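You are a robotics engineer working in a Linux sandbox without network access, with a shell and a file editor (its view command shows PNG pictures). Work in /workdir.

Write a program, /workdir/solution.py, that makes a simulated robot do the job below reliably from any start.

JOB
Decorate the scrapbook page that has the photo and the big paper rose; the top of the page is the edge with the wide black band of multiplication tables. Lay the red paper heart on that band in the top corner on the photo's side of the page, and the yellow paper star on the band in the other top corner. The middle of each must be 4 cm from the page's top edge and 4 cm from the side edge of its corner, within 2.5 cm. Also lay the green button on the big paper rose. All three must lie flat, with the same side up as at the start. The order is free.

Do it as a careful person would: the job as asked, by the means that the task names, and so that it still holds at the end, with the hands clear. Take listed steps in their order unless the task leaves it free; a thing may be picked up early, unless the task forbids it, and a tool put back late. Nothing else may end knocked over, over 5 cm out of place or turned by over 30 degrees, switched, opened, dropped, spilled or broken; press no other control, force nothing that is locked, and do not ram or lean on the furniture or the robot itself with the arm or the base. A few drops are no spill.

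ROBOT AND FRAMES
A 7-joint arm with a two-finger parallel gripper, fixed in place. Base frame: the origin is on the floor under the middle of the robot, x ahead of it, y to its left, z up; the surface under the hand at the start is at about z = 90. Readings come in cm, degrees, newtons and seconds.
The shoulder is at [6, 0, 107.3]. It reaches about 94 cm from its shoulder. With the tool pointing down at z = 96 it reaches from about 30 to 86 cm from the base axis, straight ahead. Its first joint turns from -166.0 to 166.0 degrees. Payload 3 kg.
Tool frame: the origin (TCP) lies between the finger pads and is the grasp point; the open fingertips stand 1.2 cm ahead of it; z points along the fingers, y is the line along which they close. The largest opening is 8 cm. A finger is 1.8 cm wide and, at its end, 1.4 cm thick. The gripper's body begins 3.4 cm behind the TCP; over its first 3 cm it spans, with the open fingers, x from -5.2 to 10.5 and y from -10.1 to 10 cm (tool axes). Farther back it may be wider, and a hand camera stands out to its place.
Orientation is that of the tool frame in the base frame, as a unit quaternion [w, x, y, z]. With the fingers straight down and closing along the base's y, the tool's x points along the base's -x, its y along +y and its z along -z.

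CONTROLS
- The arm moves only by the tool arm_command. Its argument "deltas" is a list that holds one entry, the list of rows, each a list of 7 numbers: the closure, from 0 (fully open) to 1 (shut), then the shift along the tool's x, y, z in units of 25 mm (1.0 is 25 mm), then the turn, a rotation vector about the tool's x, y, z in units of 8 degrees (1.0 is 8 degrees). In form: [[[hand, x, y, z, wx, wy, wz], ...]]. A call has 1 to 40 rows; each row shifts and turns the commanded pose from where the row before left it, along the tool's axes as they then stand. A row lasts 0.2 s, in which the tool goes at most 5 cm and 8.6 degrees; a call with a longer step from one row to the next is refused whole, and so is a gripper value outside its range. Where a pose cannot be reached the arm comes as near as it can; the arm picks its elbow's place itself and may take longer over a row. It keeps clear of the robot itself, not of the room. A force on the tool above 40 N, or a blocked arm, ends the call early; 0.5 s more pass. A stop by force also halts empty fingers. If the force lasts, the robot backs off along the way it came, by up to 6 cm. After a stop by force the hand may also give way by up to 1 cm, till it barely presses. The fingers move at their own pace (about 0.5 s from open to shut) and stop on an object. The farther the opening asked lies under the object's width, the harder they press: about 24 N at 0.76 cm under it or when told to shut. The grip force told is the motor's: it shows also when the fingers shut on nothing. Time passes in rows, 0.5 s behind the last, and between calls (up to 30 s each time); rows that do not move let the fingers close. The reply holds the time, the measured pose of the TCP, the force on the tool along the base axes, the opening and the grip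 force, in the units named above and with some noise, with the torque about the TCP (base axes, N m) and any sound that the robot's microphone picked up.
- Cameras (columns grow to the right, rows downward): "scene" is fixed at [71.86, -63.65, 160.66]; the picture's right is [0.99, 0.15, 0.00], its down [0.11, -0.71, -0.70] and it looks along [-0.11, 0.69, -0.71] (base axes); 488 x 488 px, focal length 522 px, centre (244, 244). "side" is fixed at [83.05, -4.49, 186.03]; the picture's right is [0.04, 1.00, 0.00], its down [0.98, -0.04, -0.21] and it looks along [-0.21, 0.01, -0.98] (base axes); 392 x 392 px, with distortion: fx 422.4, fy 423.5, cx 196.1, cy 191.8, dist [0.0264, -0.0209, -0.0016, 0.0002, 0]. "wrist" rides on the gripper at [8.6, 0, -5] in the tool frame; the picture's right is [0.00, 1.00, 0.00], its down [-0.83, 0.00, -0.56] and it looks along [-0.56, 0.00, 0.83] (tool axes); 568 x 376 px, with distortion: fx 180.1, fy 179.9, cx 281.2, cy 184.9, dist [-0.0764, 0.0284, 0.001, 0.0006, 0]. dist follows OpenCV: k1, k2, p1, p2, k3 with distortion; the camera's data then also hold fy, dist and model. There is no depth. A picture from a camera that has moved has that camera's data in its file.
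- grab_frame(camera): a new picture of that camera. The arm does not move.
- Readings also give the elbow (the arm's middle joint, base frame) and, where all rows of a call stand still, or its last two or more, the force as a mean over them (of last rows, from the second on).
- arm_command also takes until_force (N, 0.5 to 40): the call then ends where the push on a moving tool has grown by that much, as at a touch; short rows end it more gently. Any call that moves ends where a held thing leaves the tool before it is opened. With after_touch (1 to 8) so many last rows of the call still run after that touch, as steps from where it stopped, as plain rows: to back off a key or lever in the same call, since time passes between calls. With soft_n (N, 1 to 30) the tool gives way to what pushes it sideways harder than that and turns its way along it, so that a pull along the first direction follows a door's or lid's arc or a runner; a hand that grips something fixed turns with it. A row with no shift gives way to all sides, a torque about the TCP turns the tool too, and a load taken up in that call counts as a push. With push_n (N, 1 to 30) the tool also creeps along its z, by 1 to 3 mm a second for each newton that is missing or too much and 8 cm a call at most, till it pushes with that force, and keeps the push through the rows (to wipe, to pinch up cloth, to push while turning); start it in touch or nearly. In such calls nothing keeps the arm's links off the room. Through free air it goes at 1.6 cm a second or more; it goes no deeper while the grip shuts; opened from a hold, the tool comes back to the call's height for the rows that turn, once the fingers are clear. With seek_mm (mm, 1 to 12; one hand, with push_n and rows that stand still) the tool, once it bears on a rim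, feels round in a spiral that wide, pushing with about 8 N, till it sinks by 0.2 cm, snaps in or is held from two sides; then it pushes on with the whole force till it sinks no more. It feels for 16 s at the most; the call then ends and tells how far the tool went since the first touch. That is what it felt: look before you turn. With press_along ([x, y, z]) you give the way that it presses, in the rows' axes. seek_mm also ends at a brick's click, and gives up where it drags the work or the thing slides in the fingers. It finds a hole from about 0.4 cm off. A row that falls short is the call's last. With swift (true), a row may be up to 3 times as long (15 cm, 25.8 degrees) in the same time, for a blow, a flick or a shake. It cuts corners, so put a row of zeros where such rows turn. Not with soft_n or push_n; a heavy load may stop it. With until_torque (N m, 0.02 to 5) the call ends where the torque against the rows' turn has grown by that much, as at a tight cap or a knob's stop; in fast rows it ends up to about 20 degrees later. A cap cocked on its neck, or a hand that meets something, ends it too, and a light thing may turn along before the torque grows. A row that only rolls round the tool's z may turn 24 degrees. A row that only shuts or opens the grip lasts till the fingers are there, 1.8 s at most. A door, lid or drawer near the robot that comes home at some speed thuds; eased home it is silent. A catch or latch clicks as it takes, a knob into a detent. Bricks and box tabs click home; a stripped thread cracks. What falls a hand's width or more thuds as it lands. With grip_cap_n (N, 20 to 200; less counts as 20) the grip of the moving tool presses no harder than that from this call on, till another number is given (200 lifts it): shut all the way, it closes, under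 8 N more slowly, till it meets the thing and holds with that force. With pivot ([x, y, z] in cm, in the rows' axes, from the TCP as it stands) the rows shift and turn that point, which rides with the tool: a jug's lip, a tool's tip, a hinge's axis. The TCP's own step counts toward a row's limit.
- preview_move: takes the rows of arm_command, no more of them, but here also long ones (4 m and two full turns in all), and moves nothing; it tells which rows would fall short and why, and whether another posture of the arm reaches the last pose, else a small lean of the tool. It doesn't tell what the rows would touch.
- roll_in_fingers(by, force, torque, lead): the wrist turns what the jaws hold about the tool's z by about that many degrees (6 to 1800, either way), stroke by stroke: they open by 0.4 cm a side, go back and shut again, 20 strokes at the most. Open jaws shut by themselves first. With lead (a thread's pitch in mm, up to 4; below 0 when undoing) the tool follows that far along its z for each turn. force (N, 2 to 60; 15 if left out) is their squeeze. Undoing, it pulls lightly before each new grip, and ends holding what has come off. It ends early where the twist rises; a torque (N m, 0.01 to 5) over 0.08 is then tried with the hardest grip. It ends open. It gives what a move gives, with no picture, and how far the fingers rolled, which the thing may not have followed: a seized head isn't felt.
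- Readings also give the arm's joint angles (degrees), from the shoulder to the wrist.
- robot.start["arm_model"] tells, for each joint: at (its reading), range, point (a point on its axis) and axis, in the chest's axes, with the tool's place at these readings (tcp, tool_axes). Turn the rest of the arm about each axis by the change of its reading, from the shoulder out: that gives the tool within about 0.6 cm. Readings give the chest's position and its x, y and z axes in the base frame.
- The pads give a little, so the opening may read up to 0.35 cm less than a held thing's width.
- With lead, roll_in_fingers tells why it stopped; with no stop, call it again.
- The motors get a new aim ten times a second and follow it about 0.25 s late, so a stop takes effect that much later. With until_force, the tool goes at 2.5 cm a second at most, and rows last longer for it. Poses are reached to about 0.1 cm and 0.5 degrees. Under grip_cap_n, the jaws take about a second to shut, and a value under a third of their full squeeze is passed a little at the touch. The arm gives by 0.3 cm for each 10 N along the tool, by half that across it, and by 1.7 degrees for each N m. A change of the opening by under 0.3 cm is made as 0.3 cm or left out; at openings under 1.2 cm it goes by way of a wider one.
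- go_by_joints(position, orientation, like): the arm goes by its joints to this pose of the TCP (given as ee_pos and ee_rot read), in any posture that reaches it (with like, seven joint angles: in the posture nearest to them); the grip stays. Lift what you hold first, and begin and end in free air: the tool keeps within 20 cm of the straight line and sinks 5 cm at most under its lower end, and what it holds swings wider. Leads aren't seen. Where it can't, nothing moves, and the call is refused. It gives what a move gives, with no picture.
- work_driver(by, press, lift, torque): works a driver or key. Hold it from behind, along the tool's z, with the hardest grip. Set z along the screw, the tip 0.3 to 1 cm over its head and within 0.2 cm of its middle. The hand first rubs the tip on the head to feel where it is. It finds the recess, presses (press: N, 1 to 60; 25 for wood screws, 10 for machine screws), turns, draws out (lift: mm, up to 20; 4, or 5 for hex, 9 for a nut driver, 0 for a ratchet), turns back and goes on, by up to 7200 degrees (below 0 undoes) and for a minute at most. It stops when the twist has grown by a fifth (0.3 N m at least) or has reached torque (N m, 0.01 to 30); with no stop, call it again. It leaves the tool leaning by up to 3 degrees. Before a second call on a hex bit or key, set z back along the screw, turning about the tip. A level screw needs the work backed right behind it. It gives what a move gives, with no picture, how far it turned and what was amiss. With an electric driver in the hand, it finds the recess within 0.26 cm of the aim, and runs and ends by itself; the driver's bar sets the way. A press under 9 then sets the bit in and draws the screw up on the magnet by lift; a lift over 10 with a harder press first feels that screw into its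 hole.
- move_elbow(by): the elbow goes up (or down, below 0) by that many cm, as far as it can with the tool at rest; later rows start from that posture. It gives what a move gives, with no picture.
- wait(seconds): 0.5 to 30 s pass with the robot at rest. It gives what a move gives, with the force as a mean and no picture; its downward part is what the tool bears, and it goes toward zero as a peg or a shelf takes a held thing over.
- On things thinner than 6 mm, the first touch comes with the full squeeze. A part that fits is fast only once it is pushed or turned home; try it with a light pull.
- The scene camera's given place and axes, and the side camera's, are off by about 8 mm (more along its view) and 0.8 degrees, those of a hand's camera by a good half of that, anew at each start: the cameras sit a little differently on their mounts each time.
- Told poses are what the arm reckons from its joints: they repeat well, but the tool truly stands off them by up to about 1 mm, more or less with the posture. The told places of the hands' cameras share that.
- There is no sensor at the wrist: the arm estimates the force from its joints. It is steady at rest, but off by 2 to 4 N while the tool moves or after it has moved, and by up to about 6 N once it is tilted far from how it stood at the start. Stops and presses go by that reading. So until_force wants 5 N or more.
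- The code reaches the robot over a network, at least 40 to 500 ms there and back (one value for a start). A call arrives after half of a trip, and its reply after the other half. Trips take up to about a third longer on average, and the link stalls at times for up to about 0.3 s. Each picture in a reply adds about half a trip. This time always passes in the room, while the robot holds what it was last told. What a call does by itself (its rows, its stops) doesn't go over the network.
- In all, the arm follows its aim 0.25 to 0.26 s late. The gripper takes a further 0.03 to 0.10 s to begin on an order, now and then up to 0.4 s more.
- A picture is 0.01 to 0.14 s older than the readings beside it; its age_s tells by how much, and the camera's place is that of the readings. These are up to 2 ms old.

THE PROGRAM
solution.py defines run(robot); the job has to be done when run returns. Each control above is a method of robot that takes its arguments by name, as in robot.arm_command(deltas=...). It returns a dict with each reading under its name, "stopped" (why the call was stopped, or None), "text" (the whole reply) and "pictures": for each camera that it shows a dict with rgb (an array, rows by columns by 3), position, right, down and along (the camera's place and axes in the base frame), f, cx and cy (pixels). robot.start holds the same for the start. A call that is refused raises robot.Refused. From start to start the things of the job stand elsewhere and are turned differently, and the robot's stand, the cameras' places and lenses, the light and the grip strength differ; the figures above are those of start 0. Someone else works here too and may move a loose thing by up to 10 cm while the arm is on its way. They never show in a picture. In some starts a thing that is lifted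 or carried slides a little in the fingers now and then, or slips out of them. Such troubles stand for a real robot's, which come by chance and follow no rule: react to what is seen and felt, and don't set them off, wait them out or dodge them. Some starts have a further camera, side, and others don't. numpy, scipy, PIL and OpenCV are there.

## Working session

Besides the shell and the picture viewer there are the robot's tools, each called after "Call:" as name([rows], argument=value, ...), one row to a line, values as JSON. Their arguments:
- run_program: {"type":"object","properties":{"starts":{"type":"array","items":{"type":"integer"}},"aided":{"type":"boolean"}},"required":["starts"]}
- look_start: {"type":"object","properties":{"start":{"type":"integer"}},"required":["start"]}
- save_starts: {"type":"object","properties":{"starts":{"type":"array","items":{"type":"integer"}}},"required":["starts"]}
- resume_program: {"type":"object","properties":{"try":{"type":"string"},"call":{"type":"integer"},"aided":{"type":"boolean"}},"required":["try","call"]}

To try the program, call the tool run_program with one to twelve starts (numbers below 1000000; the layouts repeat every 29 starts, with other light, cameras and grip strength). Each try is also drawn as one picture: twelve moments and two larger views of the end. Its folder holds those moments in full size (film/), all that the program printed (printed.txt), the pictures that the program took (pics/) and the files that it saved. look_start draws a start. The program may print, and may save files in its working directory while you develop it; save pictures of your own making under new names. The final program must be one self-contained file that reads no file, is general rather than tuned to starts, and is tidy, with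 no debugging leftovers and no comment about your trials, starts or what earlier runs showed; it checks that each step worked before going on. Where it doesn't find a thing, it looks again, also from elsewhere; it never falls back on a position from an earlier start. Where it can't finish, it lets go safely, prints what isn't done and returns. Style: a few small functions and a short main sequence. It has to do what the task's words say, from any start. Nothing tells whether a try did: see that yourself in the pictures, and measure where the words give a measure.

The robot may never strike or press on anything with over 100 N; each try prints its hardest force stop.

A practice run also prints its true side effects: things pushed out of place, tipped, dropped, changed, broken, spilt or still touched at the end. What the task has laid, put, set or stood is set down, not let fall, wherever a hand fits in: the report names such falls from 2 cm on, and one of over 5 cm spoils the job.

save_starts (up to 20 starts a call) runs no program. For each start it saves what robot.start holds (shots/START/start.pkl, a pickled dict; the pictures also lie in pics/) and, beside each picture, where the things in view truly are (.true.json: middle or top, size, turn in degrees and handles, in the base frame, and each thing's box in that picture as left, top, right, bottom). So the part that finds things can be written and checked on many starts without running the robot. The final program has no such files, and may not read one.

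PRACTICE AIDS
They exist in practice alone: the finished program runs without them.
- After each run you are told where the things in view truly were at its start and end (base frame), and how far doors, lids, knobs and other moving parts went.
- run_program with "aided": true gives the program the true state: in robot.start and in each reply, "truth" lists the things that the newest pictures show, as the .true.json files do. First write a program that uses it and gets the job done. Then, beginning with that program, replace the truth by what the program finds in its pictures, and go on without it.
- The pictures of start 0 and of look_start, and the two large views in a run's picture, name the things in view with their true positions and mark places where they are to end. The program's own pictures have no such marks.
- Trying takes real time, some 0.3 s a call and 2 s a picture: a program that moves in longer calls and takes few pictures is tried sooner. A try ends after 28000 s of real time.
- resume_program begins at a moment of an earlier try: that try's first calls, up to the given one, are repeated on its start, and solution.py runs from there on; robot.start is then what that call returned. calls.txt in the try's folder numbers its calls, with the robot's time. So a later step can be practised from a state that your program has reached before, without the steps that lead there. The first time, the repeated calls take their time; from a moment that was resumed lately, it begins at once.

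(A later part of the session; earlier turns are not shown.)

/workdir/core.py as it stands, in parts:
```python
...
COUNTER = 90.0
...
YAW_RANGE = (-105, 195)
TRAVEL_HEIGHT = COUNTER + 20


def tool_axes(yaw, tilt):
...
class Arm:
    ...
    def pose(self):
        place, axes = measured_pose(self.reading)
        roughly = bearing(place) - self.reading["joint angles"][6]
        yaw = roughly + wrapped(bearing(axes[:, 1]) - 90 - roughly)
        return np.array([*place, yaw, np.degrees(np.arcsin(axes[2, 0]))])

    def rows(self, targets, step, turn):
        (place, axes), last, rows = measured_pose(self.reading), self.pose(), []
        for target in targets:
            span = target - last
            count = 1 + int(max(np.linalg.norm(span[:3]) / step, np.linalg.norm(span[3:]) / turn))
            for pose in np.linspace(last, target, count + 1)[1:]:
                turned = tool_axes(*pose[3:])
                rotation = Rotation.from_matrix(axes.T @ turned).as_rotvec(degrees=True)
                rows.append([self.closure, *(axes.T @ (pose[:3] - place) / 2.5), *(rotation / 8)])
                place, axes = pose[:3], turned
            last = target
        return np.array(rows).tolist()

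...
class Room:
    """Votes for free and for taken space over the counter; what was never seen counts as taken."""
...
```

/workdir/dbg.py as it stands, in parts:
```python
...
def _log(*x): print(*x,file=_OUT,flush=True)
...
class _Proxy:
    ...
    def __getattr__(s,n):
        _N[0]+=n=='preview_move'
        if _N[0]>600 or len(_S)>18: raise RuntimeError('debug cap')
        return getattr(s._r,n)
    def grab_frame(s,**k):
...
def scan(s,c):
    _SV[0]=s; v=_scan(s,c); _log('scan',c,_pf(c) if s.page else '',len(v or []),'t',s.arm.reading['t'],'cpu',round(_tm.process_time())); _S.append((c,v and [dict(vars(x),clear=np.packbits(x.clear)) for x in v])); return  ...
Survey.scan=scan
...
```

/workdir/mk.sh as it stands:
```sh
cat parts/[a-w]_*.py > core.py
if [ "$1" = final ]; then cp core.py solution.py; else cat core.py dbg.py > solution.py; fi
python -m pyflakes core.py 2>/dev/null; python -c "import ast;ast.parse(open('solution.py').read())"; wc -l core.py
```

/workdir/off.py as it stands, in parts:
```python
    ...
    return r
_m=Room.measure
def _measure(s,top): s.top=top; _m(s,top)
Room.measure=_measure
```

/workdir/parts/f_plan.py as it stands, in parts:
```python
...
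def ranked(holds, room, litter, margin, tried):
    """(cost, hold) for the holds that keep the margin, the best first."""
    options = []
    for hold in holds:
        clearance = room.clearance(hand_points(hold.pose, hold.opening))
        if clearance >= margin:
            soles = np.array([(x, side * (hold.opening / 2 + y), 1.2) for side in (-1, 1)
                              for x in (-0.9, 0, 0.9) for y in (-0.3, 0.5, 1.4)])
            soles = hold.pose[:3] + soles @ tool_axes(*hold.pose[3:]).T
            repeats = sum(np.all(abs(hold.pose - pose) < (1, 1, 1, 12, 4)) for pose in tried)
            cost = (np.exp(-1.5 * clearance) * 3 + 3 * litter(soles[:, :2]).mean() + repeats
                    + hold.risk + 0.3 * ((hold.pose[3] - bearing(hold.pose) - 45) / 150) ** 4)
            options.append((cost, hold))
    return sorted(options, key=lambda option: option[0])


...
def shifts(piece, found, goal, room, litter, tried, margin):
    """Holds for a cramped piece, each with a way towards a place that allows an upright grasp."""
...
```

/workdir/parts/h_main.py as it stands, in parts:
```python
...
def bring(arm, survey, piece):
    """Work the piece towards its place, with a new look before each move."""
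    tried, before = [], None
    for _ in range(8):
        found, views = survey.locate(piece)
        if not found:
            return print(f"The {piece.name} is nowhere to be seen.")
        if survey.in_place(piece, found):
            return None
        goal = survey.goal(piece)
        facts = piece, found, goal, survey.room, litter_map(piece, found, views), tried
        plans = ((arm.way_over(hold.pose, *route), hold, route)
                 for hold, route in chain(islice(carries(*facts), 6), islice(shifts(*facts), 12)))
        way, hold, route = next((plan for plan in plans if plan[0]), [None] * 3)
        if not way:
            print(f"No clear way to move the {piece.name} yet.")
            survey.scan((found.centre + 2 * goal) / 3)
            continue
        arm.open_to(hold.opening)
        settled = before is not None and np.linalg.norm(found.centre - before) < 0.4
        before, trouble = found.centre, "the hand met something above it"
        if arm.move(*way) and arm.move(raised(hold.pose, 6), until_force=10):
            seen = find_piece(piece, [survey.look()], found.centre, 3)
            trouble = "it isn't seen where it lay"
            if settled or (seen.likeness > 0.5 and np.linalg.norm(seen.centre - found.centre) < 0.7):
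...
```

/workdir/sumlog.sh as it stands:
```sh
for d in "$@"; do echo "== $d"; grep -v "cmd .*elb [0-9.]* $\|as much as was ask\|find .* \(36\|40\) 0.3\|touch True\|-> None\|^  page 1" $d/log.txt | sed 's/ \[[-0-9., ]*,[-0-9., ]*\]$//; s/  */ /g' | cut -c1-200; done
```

```bash
cd /workdir && python - <<'E'
p='parts/f_plan.py'; s=open(p).read()
s=s.replace("        if clearance >= margin:\n","        if clearance >= margin and np.linalg.norm(hold.pose[:2]) > LEAST_REACH:\n")
open(p,'w').write(s)
p='parts/b_arm.py'; s=open(p).read()
s=s.replace("TRAVEL_HEIGHT = COUNTER + 20\n","TRAVEL_HEIGHT = COUNTER + 20\nLEAST_REACH = 29.5\n")
s=s.replace('''                rows.append([self.closure, *(axes.T @ (pose[:3] - place) / 2.5), *(rotation / 8)])
''','''                parts = 1 + int(np.linalg.norm(rotation) / (turn + 1))
                rows += [[self.closure, *(axes.T @ (pose[:3] - place) / 2.5 / parts), *(rotation / 8 / parts)]] * parts
''')
open(p,'w').write(s)
p='parts/h_main.py'; s=open(p).read()
s=s.replace("    tried, before = [], None\n    for _ in range(8):","    tried, before, margins = [], None, [0, -0.25, -0.5]\n    for _ in range(12):")
s=s.replace("islice(shifts(*facts), 12)","islice(shifts(*facts, margins[0]), 50)")
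s=s.replace('''            print(f"No clear way to move the {piece.name} yet.")
''','''            margins.pop(0)
            if not margins:
                return print(f"There is no clear way to move the {piece.name}.")
''')
open(p,'w').write(s)
s=open('dbg.py').read()
s=s.replace("_N[0]>600 or len(_S)>18","_N[0]>1500 or len(_S)>26").replace("        return getattr(s._r,n)","        return getattr(s._r,n)").replace("        _N[0]+=n=='preview_move'\n        if _N[0]","        _N[0]+=n=='preview_move'\n        if n=='Refused': return s._r.Refused\n        if _N[0]")
s+='''
_m=Room.measure
def _measure(s,top): s.top=top; _m(s,top)
Room.measure=_measure
_mv=Arm.move
def _move(s,*t,**k):
    r=_mv(s,*t,**k)
    if not r and not s.reading['stopped']: _log('   SHORT',s.pose()-t[-1],s.reading['joint angles'],s.reading['text'][:200].replace('\\n',' '))
    return r
Arm.move=_move
'''
s=s.replace("'cpu',round(_tm.process_time()))","'cpu',round(_tm.process_time()),'pv',_N[0])")
open('dbg.py','w').write(s)
E
sh mk.sh; grep -n "self.top" core.py
```

```text
765 core.py
```

Call:
run_program(starts=[19,6,9,4], aided=true)

```text
start 19: the program ran to its end; ended at 554 s after 438 calls; force stops 0; side effects: none; picture: runs/015_start19/film.png
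truly, at the start (base frame, cm): paper heart middle [52.9, -12.0, 90.1], turned -153.0 degrees; scrapbook page middle [75.0, -5.0, 90.0], turned 90.0 degrees; paper star middle [56.8, 7.7, 90.1], turned 89.0 degrees; button middle [33.8, 10.5, 90.1], turned 132.0 degrees; paper rose middle [73.9, -7.1, 90.3], turned 90.0 degrees; gems drawer middle [36.0, -5.0, 97.0], slid to 0.0 (shut 0.0, open 7.5); tags drawer middle [36.0, 2.9, 97.0], slid to 0.0 (shut 0.0, open 7.5); trim chest middle [35.4, -5.0, 95.2], turned 90.0 degrees; buttons drawer middle [36.0, -12.8, 97.0], slid to 0.0 (shut 0.0, open 7.5); spares drawer middle [36.0, -5.0, 92.0], slid to 0.0 (shut 0.0, open 7.5); scraps drawer middle [36.0, 2.9, 92.0], slid to 0.0 (shut 0.0, open 7.5); studs drawer middle [36.0, -12.8, 92.0], slid to 0.0 (shut 0.0, open 7.5); hole punch lever middle [37.5, 20.1, 95.8], turned to -0.0 degrees (shut 0.0, open 16.0); hole punch middle [36.5, 20.0, 91.9], turned 95.0 degrees; tiny paper scrap middle [51.7, 15.6, 90.0], turned 90.0 degrees; tape runner middle [50.9, -23.2, 90.8], turned 12.0 degrees
truly, at the end (base frame, cm): paper heart middle [63.9, 6.1, 90.2], turned -142.0 degrees; scrapbook page middle [74.8, -4.8, 90.0], turned 90.0 degrees; paper star middle [63.7, -16.2, 90.2], turned 89.0 degrees; button middle [71.3, -6.2, 90.7], turned 134.0 degrees; paper rose middle [73.8, -7.0, 90.3], turned 90.0 degrees; park photo middle [79.6, -0.7, 90.1], turned 90.0 degrees; curved paper scrap middle [59.8, 18.0, 90.2], turned 90.0 degrees; ink blending tool middle [85.1, 26.1, 95.6], turned 76.0 degrees; checked paper scrap middle [57.0, 18.0, 90.2], turned 90.0 degrees; clear cap middle [64.4, 28.8, 100.2], turned 38.0 degrees; border punch lever middle [72.8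, 28.0, 93.5], turned to -0.0 degrees (shut 0.0, open 14.0); pearl mist pump middle [64.4, 28.8, 100.3], slid to -0.0 (shut 0.0, open 0.5); brown ink pad middle [85.8, 25.8, 91.0], turned 78.0 degrees; lid of the brown ink pad middle [85.8, 25.8, 90.6], turned 78.0 degrees; tiny paper scrap middle [51.7, 15.6, 90.0], turned 90.0 degrees; border punch middle [72.8, 27.8, 91.2], turned 80.0 degrees
truly, parts that move: gems drawer slides from 0 (shut) to 75 (open) mm: 0 at the start, 0 to 0 on the way, 0 at the end; tags drawer slides from 0 (shut) to 75 (open) mm: 0 at the start, 0 to 0 on the way, 0 at the end; buttons drawer slides from 0 (shut) to 75 (open) mm: 0 at the start, 0 to 0 on the way, 0 at the end; spares drawer slides from 0 (shut) to 75 (open) mm: 0 at the start, 0 to 0 on the way, 0 at the end; scraps drawer slides from 0 (shut) to 75 (open) mm: 0 at the start, 0 to 0 on the way, 0 at the end; studs drawer slides from 0 (shut) to 75 (open) mm: 0 at the start, 0 to 0 on the way, 0 at the end; hole punch lever turns from 0 (shut) to 16 (open) degrees: -0 at the start, -0 to -0 on the way, -0 at the end; pearl mist pump slides from 0 (shut) to 5 (open) mm: -0 at the start, -0 to -0 on the way, -0 at the end
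Moving the heart: the jaws missed it.
Moving the heart: it slipped.
Moving the button: the hand met something on the way down.
Moving the button: it isn't seen where it lay.
Moving the button: it slipped.
The heart, the star and the button lie in their places.

start 6: the program ran to its end; ended at 488 s after 326 calls; force stops 0; side effects: none; picture: runs/015_start6/film.png
truly, at the start (base frame, cm): paper heart middle [37.6, 15.6, 90.1], turned 130.0 degrees; scrapbook page middle [56.6, 56.6, 90.0], turned 135.0 degrees; paper star middle [37.2, 49.3, 90.1], turned 85.0 degrees; button middle [45.9, 36.4, 90.1], turned 102.0 degrees; paper rose middle [57.3, 54.3, 90.3], turned 135.0 degrees; tags drawer middle [23.4, 34.5, 97.0], slid to 0.0 (shut 0.0, open 7.5); gems drawer middle [29.0, 29.0, 97.0], slid to 0.0 (shut 0.0, open 7.5); trim chest middle [28.5, 28.5, 95.2], turned 135.0 degrees; buttons drawer middle [34.5, 23.4, 97.0], slid to 0.0 (shut 0.0, open 7.5); scraps drawer middle [23.4, 34.5, 92.0], slid to 0.0 (shut 0.0, open 7.5); spares drawer middle [29.0, 29.0, 92.0], slid to 0.0 (shut 0.0, open 7.5); studs drawer middle [34.5, 23.4, 92.0], slid to 0.0 (shut 0.0, open 7.5); hole punch lever middle [12.3, 47.8, 95.8], turned to -0.0 degrees (shut 0.0, open 16.0); tiny paper scrap middle [25.6, 54.7, 90.0], turned 135.0 degrees; hole punch middle [11.7, 47.0, 91.9], turned 140.0 degrees; checked paper scrap middle [27.6, 60.1, 90.2], turned 135.0 degrees
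truly, at the end (base frame, cm): paper heart middle [41.6, 55.7, 90.2], turned 132.0 degrees; scrapbook page middle [57.4, 56.2, 90.0], turned 137.0 degrees; paper star middle [58.5, 40.5, 90.2], turned 85.0 degrees; button middle [55.7, 53.1, 90.7], turned 106.0 degrees; paper rose middle [58.4, 53.9, 90.4], turned 137.0 degrees; park photo middle [57.6, 62.5, 90.1], turned 137.0 degrees; clear cap middle [25.2, 73.0, 100.2], turned 83.0 degrees; pearl mist pump middle [25.2, 73.0, 100.3], slid to -0.0 (shut 0.0, open 0.5); curved paper scrap middle [29.6, 62.1, 90.2], turned 135.0 degrees; border punch lever middle [31.7, 78.3, 93.5], turned to -0.0 degrees (shut 0.0, open 14.0); checked paper scrap middle [27.6, 60.1, 90.2], turned 135.0 degrees; pearl mist bottle middle [25.2, 73.0, 94.6], turned 83.0 degrees; ink blending tool middle [41.8, 85.7, 95.6], turned 121.0 degrees; border punch middle [31.8, 78.1, 91.2], turned 125.0 degrees; large paper scrap middle [23.6, 62.9, 90.2], turned 135.0 degrees; brown ink pad middle [42.4, 85.9, 91.0], turned 122.0 degrees
truly, parts that move: tags drawer slides from 0 (shut) to 75 (open) mm: 0 at the start, 0 to 0 on the way, 0 at the end; gems drawer slides from 0 (shut) to 75 (open) mm: 0 at the start, 0 to 0 on the way, 0 at the end; buttons drawer slides from 0 (shut) to 75 (open) mm: 0 at the start, 0 to 0 on the way, 0 at the end; scraps drawer slides from 0 (shut) to 75 (open) mm: 0 at the start, 0 to 0 on the way, 0 at the end; spares drawer slides from 0 (shut) to 75 (open) mm: 0 at the start, 0 to 0 on the way, 0 at the end; studs drawer slides from 0 (shut) to 75 (open) mm: 0 at the start, 0 to 0 on the way, 0 at the end; hole punch lever turns from 0 (shut) to 16 (open) degrees: -0 at the start, -0 to -0 on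 the way, -0 at the end; pearl mist pump slides from 0 (shut) to 5 (open) mm: -0 at the start, -0 to -0 on the way, -0 at the end
Moving the star: it isn't seen where it lay.
The heart, the star and the button lie in their places.

start 9: the program ran to its end; ended at 440 s after 351 calls; force stops 0; side effects: none; picture: runs/015_start9/film.png
truly, at the start (base frame, cm): paper heart middle [40.8, 17.5, 90.1], turned 141.0 degrees; scrapbook page middle [60.1, 60.1, 90.0], turned 135.0 degrees; paper star middle [40.0, 43.8, 90.1], turned 41.0 degrees; button middle [47.2, 39.5, 90.1], turned 99.0 degrees; paper rose middle [60.9, 57.8, 90.3], turned 135.0 degrees; hole punch lever middle [15.9, 51.4, 95.8], turned to -0.0 degrees (shut 0.0, open 16.0); hole punch middle [15.2, 50.6, 91.9], turned 140.0 degrees; water glass middle [3.5, 60.1, 94.6], turned 135.0 degrees; tags drawer middle [26.9, 38.1, 97.0], slid to 0.0 (shut 0.0, open 7.5); scraps drawer middle [26.9, 38.1, 92.0], slid to 0.0 (shut 0.0, open 7.5); gems drawer middle [32.5, 32.5, 97.0], slid to 0.0 (shut 0.0, open 7.5); trim chest middle [32.0, 32.0, 95.2], turned 135.0 degrees; tiny paper scrap middle [29.1, 58.2, 90.0], turned 135.0 degrees; lid of the black ink pad middle [13.2, 73.6, 91.3], turned -97.0 degrees; sponge middle [-5.7, 73.5, 91.6]; spares drawer middle [32.5, 32.5, 92.0], slid to 0.0 (shut 0.0, open 7.5)
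truly, at the end (base frame, cm): paper heart middle [44.4, 60.2, 90.2], turned 159.0 degrees; scrapbook page middle [60.1, 60.1, 90.0], turned 135.0 degrees; paper star middle [60.1, 44.6, 90.2], turned -2.0 degrees; button middle [58.8, 56.8, 90.7], turned 99.0 degrees; paper rose middle [60.9, 57.8, 90.4], turned 135.0 degrees; park photo middle [60.6, 66.4, 90.1], turned 135.0 degrees; clear cap middle [28.7, 76.5, 100.2], turned 83.0 degrees; curved paper scrap middle [33.1, 65.6, 90.2], turned 135.0 degrees; border punch lever middle [35.3, 81.9, 93.5], turned to -0.0 degrees (shut 0.0, open 14.0); checked paper scrap middle [31.2, 63.6, 90.2], turned 135.0 degrees; pearl mist bottle middle [28.7, 76.5, 94.6], turned 83.0 degrees; ink blending tool middle [45.3, 89.2, 95.6], turned 121.0 degrees; border punch middle [35.4, 81.7, 91.2], turned 125.0 degrees; large paper scrap middle [27.2, 66.4, 90.2], turned 135.0 degrees; brown ink pad middle [46.0, 89.5, 91.0], turned 122.0 degrees; lid of the brown ink pad middle [46.0, 89.5, 90.6], turned 122.0 degrees
truly, parts that move: hole punch lever turns from 0 (shut) to 16 (open) degrees: -0 at the start, -0 to -0 on the way, -0 at the end; tags drawer slides from 0 (shut) to 75 (open) mm: 0 at the start, 0 to 0 on the way, 0 at the end; scraps drawer slides from 0 (shut) to 75 (open) mm: 0 at the start, 0 to 0 on the way, 0 at the end; gems drawer slides from 0 (shut) to 75 (open) mm: 0 at the start, 0 to 0 on the way, 0 at the end; spares drawer slides from 0 (shut) to 75 (open) mm: 0 at the start, 0 to 0 on the way, 0 at the end; buttons drawer slides from 0 (shut) to 75 (open) mm: 0 at the start, 0 to 0 on the way, 0 at the end; studs drawer slides from 0 (shut) to 75 (open) mm: 0 at the start, 0 to 0 on the way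, 0 at the end; pearl mist pump slides from 0 (shut) to 5 (open) mm: -0 at the start, -0 to -0 on the way, -0 at the end
Moving the heart: it slipped.
The heart, the star and the button lie in their places.

start 4: the program ran to its end; ended at 1399 s after 1949 calls; force stops 0; side effects: none; picture: runs/015_start4/film.png
truly, at the start (base frame, cm): paper heart middle [44.2, 41.7, 90.1], turned 176.0 degrees; scrapbook page middle [60.1, 60.1, 90.0], turned 135.0 degrees; paper star middle [45.5, 33.4, 90.1], turned -160.0 degrees; button middle [47.1, 71.4, 90.1], turned 100.0 degrees; paper rose middle [60.9, 57.8, 90.3], turned 135.0 degrees; buttons drawer middle [38.1, 26.9, 97.0], slid to 0.0 (shut 0.0, open 7.5); ruler middle [61.5, 4.9, 90.1], turned 138.0 degrees; studs drawer middle [38.1, 26.9, 92.0], slid to 0.0 (shut 0.0, open 7.5); gems drawer middle [32.5, 32.5, 97.0], slid to 0.0 (shut 0.0, open 7.5); trim chest middle [32.0, 32.0, 95.2], turned 135.0 degrees; spares drawer middle [32.5, 32.5, 92.0], slid to 0.0 (shut 0.0, open 7.5); tape runner middle [56.0, 30.2, 90.8], turned 57.0 degrees; tags drawer middle [26.9, 38.1, 97.0], slid to 0.0 (shut 0.0, open 7.5); script paper middle [68.8, 24.4, 92.3], its own corners [[75.5, 21.2, 92.4], [69.6, 31.7, 92.5], [62.2, 27.6, 92.1], [68.1, 17.1, 91.6]], 100% lying open; art brush middle [79.7, -11.0, 102.6], turned 153.0 degrees; art brush middle [79.4, -12.2, 102.6], turned -175.0 degrees
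truly, at the end (base frame, cm): paper heart middle [44.2, 60.1, 90.2], turned 175.0 degrees; scrapbook page middle [60.1, 60.1, 90.0], turned 135.0 degrees; paper star middle [60.1, 44.1, 90.2], turned -160.0 degrees; button middle [47.1, 71.4, 90.1], turned 100.0 degrees; paper rose middle [60.9, 57.8, 90.3], turned 135.0 degrees; park photo middle [60.6, 66.4, 90.1], turned 135.0 degrees; clear cap middle [28.7, 76.5, 100.2], turned 83.0 degrees; pearl mist pump middle [28.7, 76.5, 100.3], slid to -0.0 (shut 0.0, open 0.5); curved paper scrap middle [33.1, 65.6, 90.2], turned 135.0 degrees; border punch lever middle [35.3, 81.9, 93.5], turned to -0.0 degrees (shut 0.0, open 14.0); checked paper scrap middle [31.2, 63.6, 90.2], turned 135.0 degrees; pearl mist bottle middle [28.7, 76.5, 94.6], turned 83.0 degrees; ink blending tool middle [45.3, 89.2, 95.6], turned 121.0 degrees; border punch middle [35.4, 81.7, 91.2], turned 125.0 degrees; tiny paper scrap middle [29.1, 58.2, 90.0], turned 135.0 degrees; large paper scrap middle [27.2, 66.4, 90.2], turned 135.0 degrees
truly, parts that move: buttons drawer slides from 0 (shut) to 75 (open) mm: 0 at the start, 0 to 0 on the way, 0 at the end; studs drawer slides from 0 (shut) to 75 (open) mm: 0 at the start, 0 to 0 on the way, 0 at the end; gems drawer slides from 0 (shut) to 75 (open) mm: 0 at the start, 0 to 0 on the way, 0 at the end; spares drawer slides from 0 (shut) to 75 (open) mm: 0 at the start, 0 to 0 on the way, 0 at the end; tags drawer slides from 0 (shut) to 75 (open) mm: 0 at the start, 0 to 0 on the way, 0 at the end; pearl mist pump slides from 0 (shut) to 5 (open) mm: -0 at the start, -0 to -0 on the way, -0 at the end; border punch lever turns from 0 (shut) to 14 (open) degrees: -0 at the start,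 -0 to -0 on the way, -0 at the end; scraps drawer slides from 0 (shut) to 75 (open) mm: 0 at the start, 0 to 0 on the way, 0 at the end
Moving the heart: it isn't seen where it lay.
There is no clear way to move the button.
There is no clear way to move the button.
There is no clear way to move the button.
Not in its place: button
```

```bash
cd /workdir; sh sumlog.sh runs/015_start4 | head -60; sh sumlog.sh runs/015_start19
```

```text
== runs/015_start4
scan [54.8 55.47] 9 t 35.2 cpu 3 pv 16
 page 9 0.82 [60.12 60.09] 45.0 1
scan [44.28 41.73] [-24.18 -1.78] 9 t 63.2 cpu 19 pv 25
 find heart 9 6 0.3 0.87 [-24.19 -1.76] 176 err [0.06 0.03]
 find heart 9 6 0.8999999999999999 0.96 [-24.19 -1.73] 176 err [0.04 0.06]
 find heart 1 3 0.3 0.13 [-25.49 3.86] 232 err [-2.04 -3.31]
scan [44.26 41.73] [-24.19 -1.76] 9 t 110.0 cpu 27 pv 35
 find heart 9 6 0.3 0.73 [-21.35 4.28] 310 err [ 0.59 -0.09]
 find heart 9 6 0.8999999999999999 0.73 [-21.45 4.12] 309 err [ 0.64 -0.27]
scan [41.48 48.11] [-21.65 4.71] 9 t 139.4 cpu 35 pv 62
 find heart 9 6 0.3 0.87 [-21.64 4.74] 182 err [0.07 0.04]
 find heart 9 6 0.8999999999999999 0.98 [-21.66 4.76] 182 err [0.04 0.04]
 find heart 1 3 0.3 0.98 [-21.62 4.71] 182 err [0.1 0.02]
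 TRANSFER [-21.17 4.31 1.2 137.22 0. ] 4.0 clr 2.4 route [-21.17 4.31 2.6 137.22 0. ] [-16.4 7.95 2.6 137.22 0. ] [-10.67 10.7 2.6 137.22 0. ]
scan [45.5 33.62] [-29.05 -8.37] 9 t 203.8 cpu 44 pv 72
 find star 9 6 0.3 0.85 [-29.07 -8.36] 2 err [0.05 0.03]
 find star 9 6 0.8999999999999999 0.96 [-29.04 -8.32] 2 err [0.05 0.08]
 find star 1 3 0.3 0.96 [-29.12 -8.34] 2 err [0. 0.01]
 TRANSFER [-28.55 -8.78 1.5 -43.14 35. ] 4.0 clr 1.48 route [-28.55 -8.78 2. -43.14 35. ] [-25.72 -8.78 2. -43.14 35. ] [-24.66 -9.13 2. -43.14 35. ]
scan [48.6 36.16] [-25.07 -8.77] 9 t 265.4 cpu 56 pv 82
 find star 9 6 0.3 0.91 [-25.06 -8.82] 3 err [0.02 0.04]
 find star 9 6 0.8999999999999999 0.97 [-25.03 -8.88] 3 err [0.07 0.03]
 find star 1 3 0.3 0.98 [-25.02 -8.84] 3 err [0.06 0.06]
 TRANSFER [-24.55 -9.31 1.2 137.57 0. ] 4.0 clr 2.4 route [-24.55 -9.31 2.6 137.57 0. ] [-18.09 -10.01 2.6 137.57 0. ] [-10.67 -11.59 2.6 137.57 0. ]
scan [47.12 71.31] [-1.25 17.12] 9 t 367.7 cpu 65 pv 178
 find button 9 6 0.3 0.71 [-1.19 17.26] 1 err [-0.04 0.05]
 find button 9 6 0.8999999999999999 0.72 [-1.19 17.18] 0 err [ 0.02 -0.01]
scan [54.82 61.71] [-2.6 4.89] 9 t 425.6 cpu 92 pv 235
scan [47.15 71.42] [-1.16 17.18] 8 t 482.9 cpu 100 pv 319
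 find button 8 6 0.3 0.81 [-1.2 17.22] 0 err [-0.02 0.02]
 find button 8 6 0.8999999999999999 0.76 [-1.2 17.2] 2 err [-0. 0.01]
scan [54.81 61.72] [-2.6 4.91] 9 t 569.5 cpu 127 pv 426
scan [47.12 71.44] [-1.16 17.21] 9 t 603.8 cpu 134 pv 471
 find button 9 6 0.3 0.91 [-1.14 17.27] 0 err [-0.01 0.09]
 find button 9 6 0.8999999999999999 0.81 [-1.12 17.2 ] -1 err [0.06 0.05]
scan [54.46 54.43] [-8. 0.] 9 t 675.5 cpu 158 pv 530
 page 9 0.76 [60.14 60.08] 45.0 1
 find heart 9 2 0.3 0.85 [-11.17 11.22] 175 err [0.1 0.02]
 find heart 9 2 0.8999999999999999 0.92 [-11.21 11.02] 175 err [ 0.22 -0.15]
 find star 9 2 0.3 0.91 [-11.24 -11.06] 2 err [-0.02 0.03]
 find star 9 2 0.8999999999999999 0.94 [-11.1 -10.89] 2 err [-0.05 0.25]
 find button 9 2 0.3 0.0 [-6.07 -1.25] 0 err [ 9.63 -16.49]
 find button 9 2 0.8999999999999999 0.0 [-6.07 -1.25] 0 err [ 9.63 -16.49]
scan [47.05 71.33] [-1.3 17.21] 8 t 735.1 cpu 168 pv 626
 find button 8 6 0.3 0.87 [-1.23 17.28] 0 err [-0.05 0.03]
 find button 8 6 0.8999999999999999 0.81 [-1.2 17.26] 1 err [-0.02 0.04]
scan [54.81 61.72] [-2.61 4.93] 9 t 792.8 cpu 194 pv 683
scan [47.13 71.43] [-1.18 17.22] 8 t 851.2 cpu 201 pv 767
 find button 8 6 0.3 0.87 [-1.23 17.29] 2 err [-0.06 0.04]
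 find button 8 6 0.8999999999999999 0.78 [-1.19 17.21] 0 err [0.03 0.01]
scan [54.81 61.72] [-2.61 4.93] 9 t 936.6 cpu 227 pv 874
scan [47.12 71.42] [-1.19 17.22] 8 t 967.5 cpu 234 pv 924
 find button 8 6 0.3 0.91 [-1.15 17.25] 0 err [0.02 0.07]
 find button 8 6 0.8999999999999999 0.8 [-1.17 17.19] 1 err [0.06 0.01]
scan [54.48 54.43] [-8. -0.] 9 t 1041.8 cpu 261 pv 983
 page 9 0.77 [60.13 60.07] 45.1 1
 find heart 9 2 0.3 0.86 [-11.16 11.23] 175 err [ 0.1 -0.01]
 find heart 9 2 0.8999999999999999 0.93 [-11.17 11.03] 175 err [ 0.23 -0.15]
 find star 9 2 0.3 0.9 [-11.25 -11.04] 2 err [-0.03 0.02]
== runs/015_start19
scan [67.27 -5.59] 9 t 25.9 cpu 4 pv 9
 page 9 0.83 [75.01 -4.87] 0.0 1
scan [ 53.01 -11.93] [-22. -7.04] 9 t 47.7 cpu 18 pv 18
 find heart 9 6 0.3 0.93 [-22.04 -7. ] 207 err [0.07 0.12]
 find heart 9 6 0.8999999999999999 0.96 [-22.05 -6.96] 205 err [0.05 0.15]
 find heart 1 3 0.3 0.98 [-22.05 -7.08] 207 err [0.06 0.03]
 TRANSFER [-21.46 -6.68 1.2 25. 0. ] 4.0 clr 1.8 route [-21.46 -6.68 2.6 25. 0. ] [-16.6 2.09 2.6 25. 0. ] [-10.55 11.43 2.6 25. 0. ]
 -> the jaws missed it
scan [ 52.9 -11.9] [-22.11 -7.01] 9 t 91.8 cpu 26 pv 28
 find heart 9 6 0.3 0.98 [-21.42 -0.93] 213 err [0.08 0.18]
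 find heart 9 6 0.8999999999999999 0.93 [-21.38 -1.1 ] 214 err [0.12 0.02]
 find heart 1 3 0.3 0.97 [-21.38 -1.04] 214 err [0.13 0.08]
 TRANSFER [-20.87 -0.57 1.2 33.4 0. ] 4.0 clr 2.4 route [-20.87 -0.57 2.6 33.4 0. ] [-16.29 5.11 2.6 33.4 0. ] [-10.6 11.51 2.6 33.4 0. ]
 cmd 17 {'until_force': 12} 120.3 [59.29, 0.86, 92.59] w 3.23 0.1 F [-1.7, 0.0, 2.2] elb 137.1 stopped in row 9: the held thing left the tool; the commanded pose is 
 -> it slipped
scan [58.72 0.5 ] [-16.28 5.38] 9 t 140.4 cpu 34 pv 38
 find heart 9 6 0.3 0.94 [-16.82 4.59] 218 err [0.09 0.2 ]
 find heart 9 6 0.8999999999999999 0.98 [-16.79 4.58] 218 err [0.12 0.19]
 find heart 1 3 0.3 0.98 [-16.84 4.51] 218 err [0.06 0.13]
 TRANSFER [-16.26 4.98 1.2 37.75 0. ] 4.0 clr 2.4 route [-16.26 4.98 2.6 37.75 0. ] [-13.97 7.86 2.6 37.75 0. ] [-10.63 11.55 2.6 37.75 0. ]
scan [56.98 7.87] [-18.02 12.75] 9 t 191.7 cpu 43 pv 48
 find star 9 6 0.3 0.95 [-18. 12.75] 35 err [-0. 0.17]
 find star 9 6 0.8999999999999999 0.95 [-18. 12.76] 35 err [0. 0.18]
 find star 1 3 0.3 0.99 [-18.02 12.7 ] 35 err [-0.03 0.12]
 TRANSFER [-18.65 12.77 1.2 -0.74 0. ] 4.0 clr 2.4 route [-18.65 12.77 2.6 -0.74 0. ] [-14.57 0.81 2.6 -0.74 0. ] [-11.8 -11.14 2.6 -0.74 0. ]
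scan [33.86 10.57] [-41.14 15.47] 9 t 254.5 cpu 52 pv 58
 find button 9 6 0.3 0.94 [-41.17 15.51] 2 err [0.03 0.12]
 find button 9 6 0.8999999999999999 0.87 [-41.16 15.49] 1 err [0.03 0.09]
 find button 1 3 0.3 0.56 [-41.24 15.52] -2 err [-0.04 0.13]
 TRANSFER [-45.83 18.91 1.5 67.97 0. ] None clr 0.7 route [-45.83 18.91 1.5 67.97 0. ] [-43.83 18.91 1.5 67.97 0. ]
 SHORT [ 0.04 -0.05 3.06 -0.18 -0.1 ] [0.7, -50.9, 38.7, 173.7, 35.9, 55.9, -62.4] t: 282.5 ee_pos: [29.2, 13.96, 95.56] ee_rot: [0.001, -0.558, 0.83, 0.0] ft_force: [-1.7, -1.2, 0.4] torque: [0.23, -
 touch False [ 0.04 -0.05 4.06 -0.18 -0.1 ]
 -> the hand met something on the way down
scan [33.87 10.56] [-41.13 15.46] 9 t 302.7 cpu 69 pv 68
 find button 9 6 0.3 0.91 [-41.23 15.5 ] 0 err [-0.03 0.1 ]
 find button 9 6 0.8999999999999999 0.87 [-41.15 15.5 ] 0 err [0.05 0.11]
 find button 1 3 0.3 0.75 [-41.31 15.45] 0 err [-0.11 0.05]
 TRANSFER [-46.73 16.7 1.69 71.97 15. ] None clr 0.7 route [-46.73 16.7 1.69 71.97 15. ] [-46.23 17.2 1.69 71.97 15. ] [-44.73 17.2 1.69 71.97 15. ]
scan [35.68 11.16] [-39.32 16.06] 9 t 355.5 cpu 86 pv 78
 find button 9 6 0.3 0.96 [-39.32 15.93] 2 err [-0.02 0.03]
 find button 9 6 0.8999999999999999 0.93 [-39.32 15.95] 0 err [-0.02 0.06]
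 find button 1 3 0.3 0.33 [-39.42 15.6 ] 2 err [-0.12 -0.3 ]
scan [35.68 11.16] [-39.32 16.06] 9 t 404.3 cpu 103 pv 88
 find button 9 6 0.3 0.94 [-39.34 15.89] 4 err [-0.04 -0.01]
 find button 9 6 0.8999999999999999 0.92 [-39.29 15.9 ] 0 err [0. 0.01]
 find button 1 3 0.3 0.28 [-39.47 15.63] 0 err [-0.17 -0.26]
 TRANSFER [-34.1 18.01 1.57 -76.03 5. ] None clr 0.01 route [-34.1 18.01 1.57 -76.03 5. ] [-32.6 18.01 1.57 -76.03 5. ] [-31.6 18.51 1.57 -76.03 5. ] [-29.1 18.51 1.57 -76.03 5. ] [-28.1 19.01 1.57 -7
scan [47.72 11.86] [-27.28 16.75] 9 t 467.5 cpu 120 pv 98
 find button 9 6 0.3 0.88 [-27.25 16.82] 2 err [-0.06 0.13]
 find button 9 6 0.8999999999999999 0.98 [-27.23 16.72] 1 err [-0.03 0.03]
 find button 1 3 0.3 0.86 [-27.21 16.8 ] 4 err [-0.02 0.11]
 TRANSFER [-27.23 16.72 1.2 180.56 0. ] 1.9 clr 2.27 route [-27.23 16.72 2.6 180.56 0. ] [-15.27 7.74 2.6 180.56 0. ] [ -3.3 -1.25 2.6 180.56 0. ]
 cmd 30 {'until_force': 12} 507.5 [71.61, -6.27, 92.35] w 0.96 0.0 F [-0.6, -0.5, 0.8] elb 130.99 stopped in row 30: the held thing left the tool; the commanded pose is
 -> it slipped
scan [71.61 -6.28] [-3.4 -1.4] 9 t 527.9 cpu 129 pv 108
 find button 9 6 0.3 0.8 [-3.67 -1.18] 4 err [0.04 0.15]
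 find button 9 6 0.8999999999999999 0.77 [-3.74 -1.16] 4 err [-0.03 0.17]
scan [67.01 -4.88] [-8. 0.] 9 t 554.2 cpu 136 pv 123
 page 9 0.79 [74.75 -4.73] 0.0 1
 find heart 9 2 0.3 0.94 [-10.86 11.05] 218 err [-0.01 0.21]
 find heart 9 2 0.8999999999999999 0.92 [-10.81 10.84] 218 err [0.04 0. ]
 find star 9 2 0.3 0.96 [-10.81 -11.35] 35 err [0.05 0.12]
 find star 9 2 0.8999999999999999 0.95 [-10.74 -11.18] 34 err [0.13 0.29]
 find button 9 2 0.3 0.74 [-3.44 -1.31] 2 err [0.02 0.16]
 find button 9 2 0.8999999999999999 0.77 [-3.49 -1.34] 0 err [-0.04 0.13]
```

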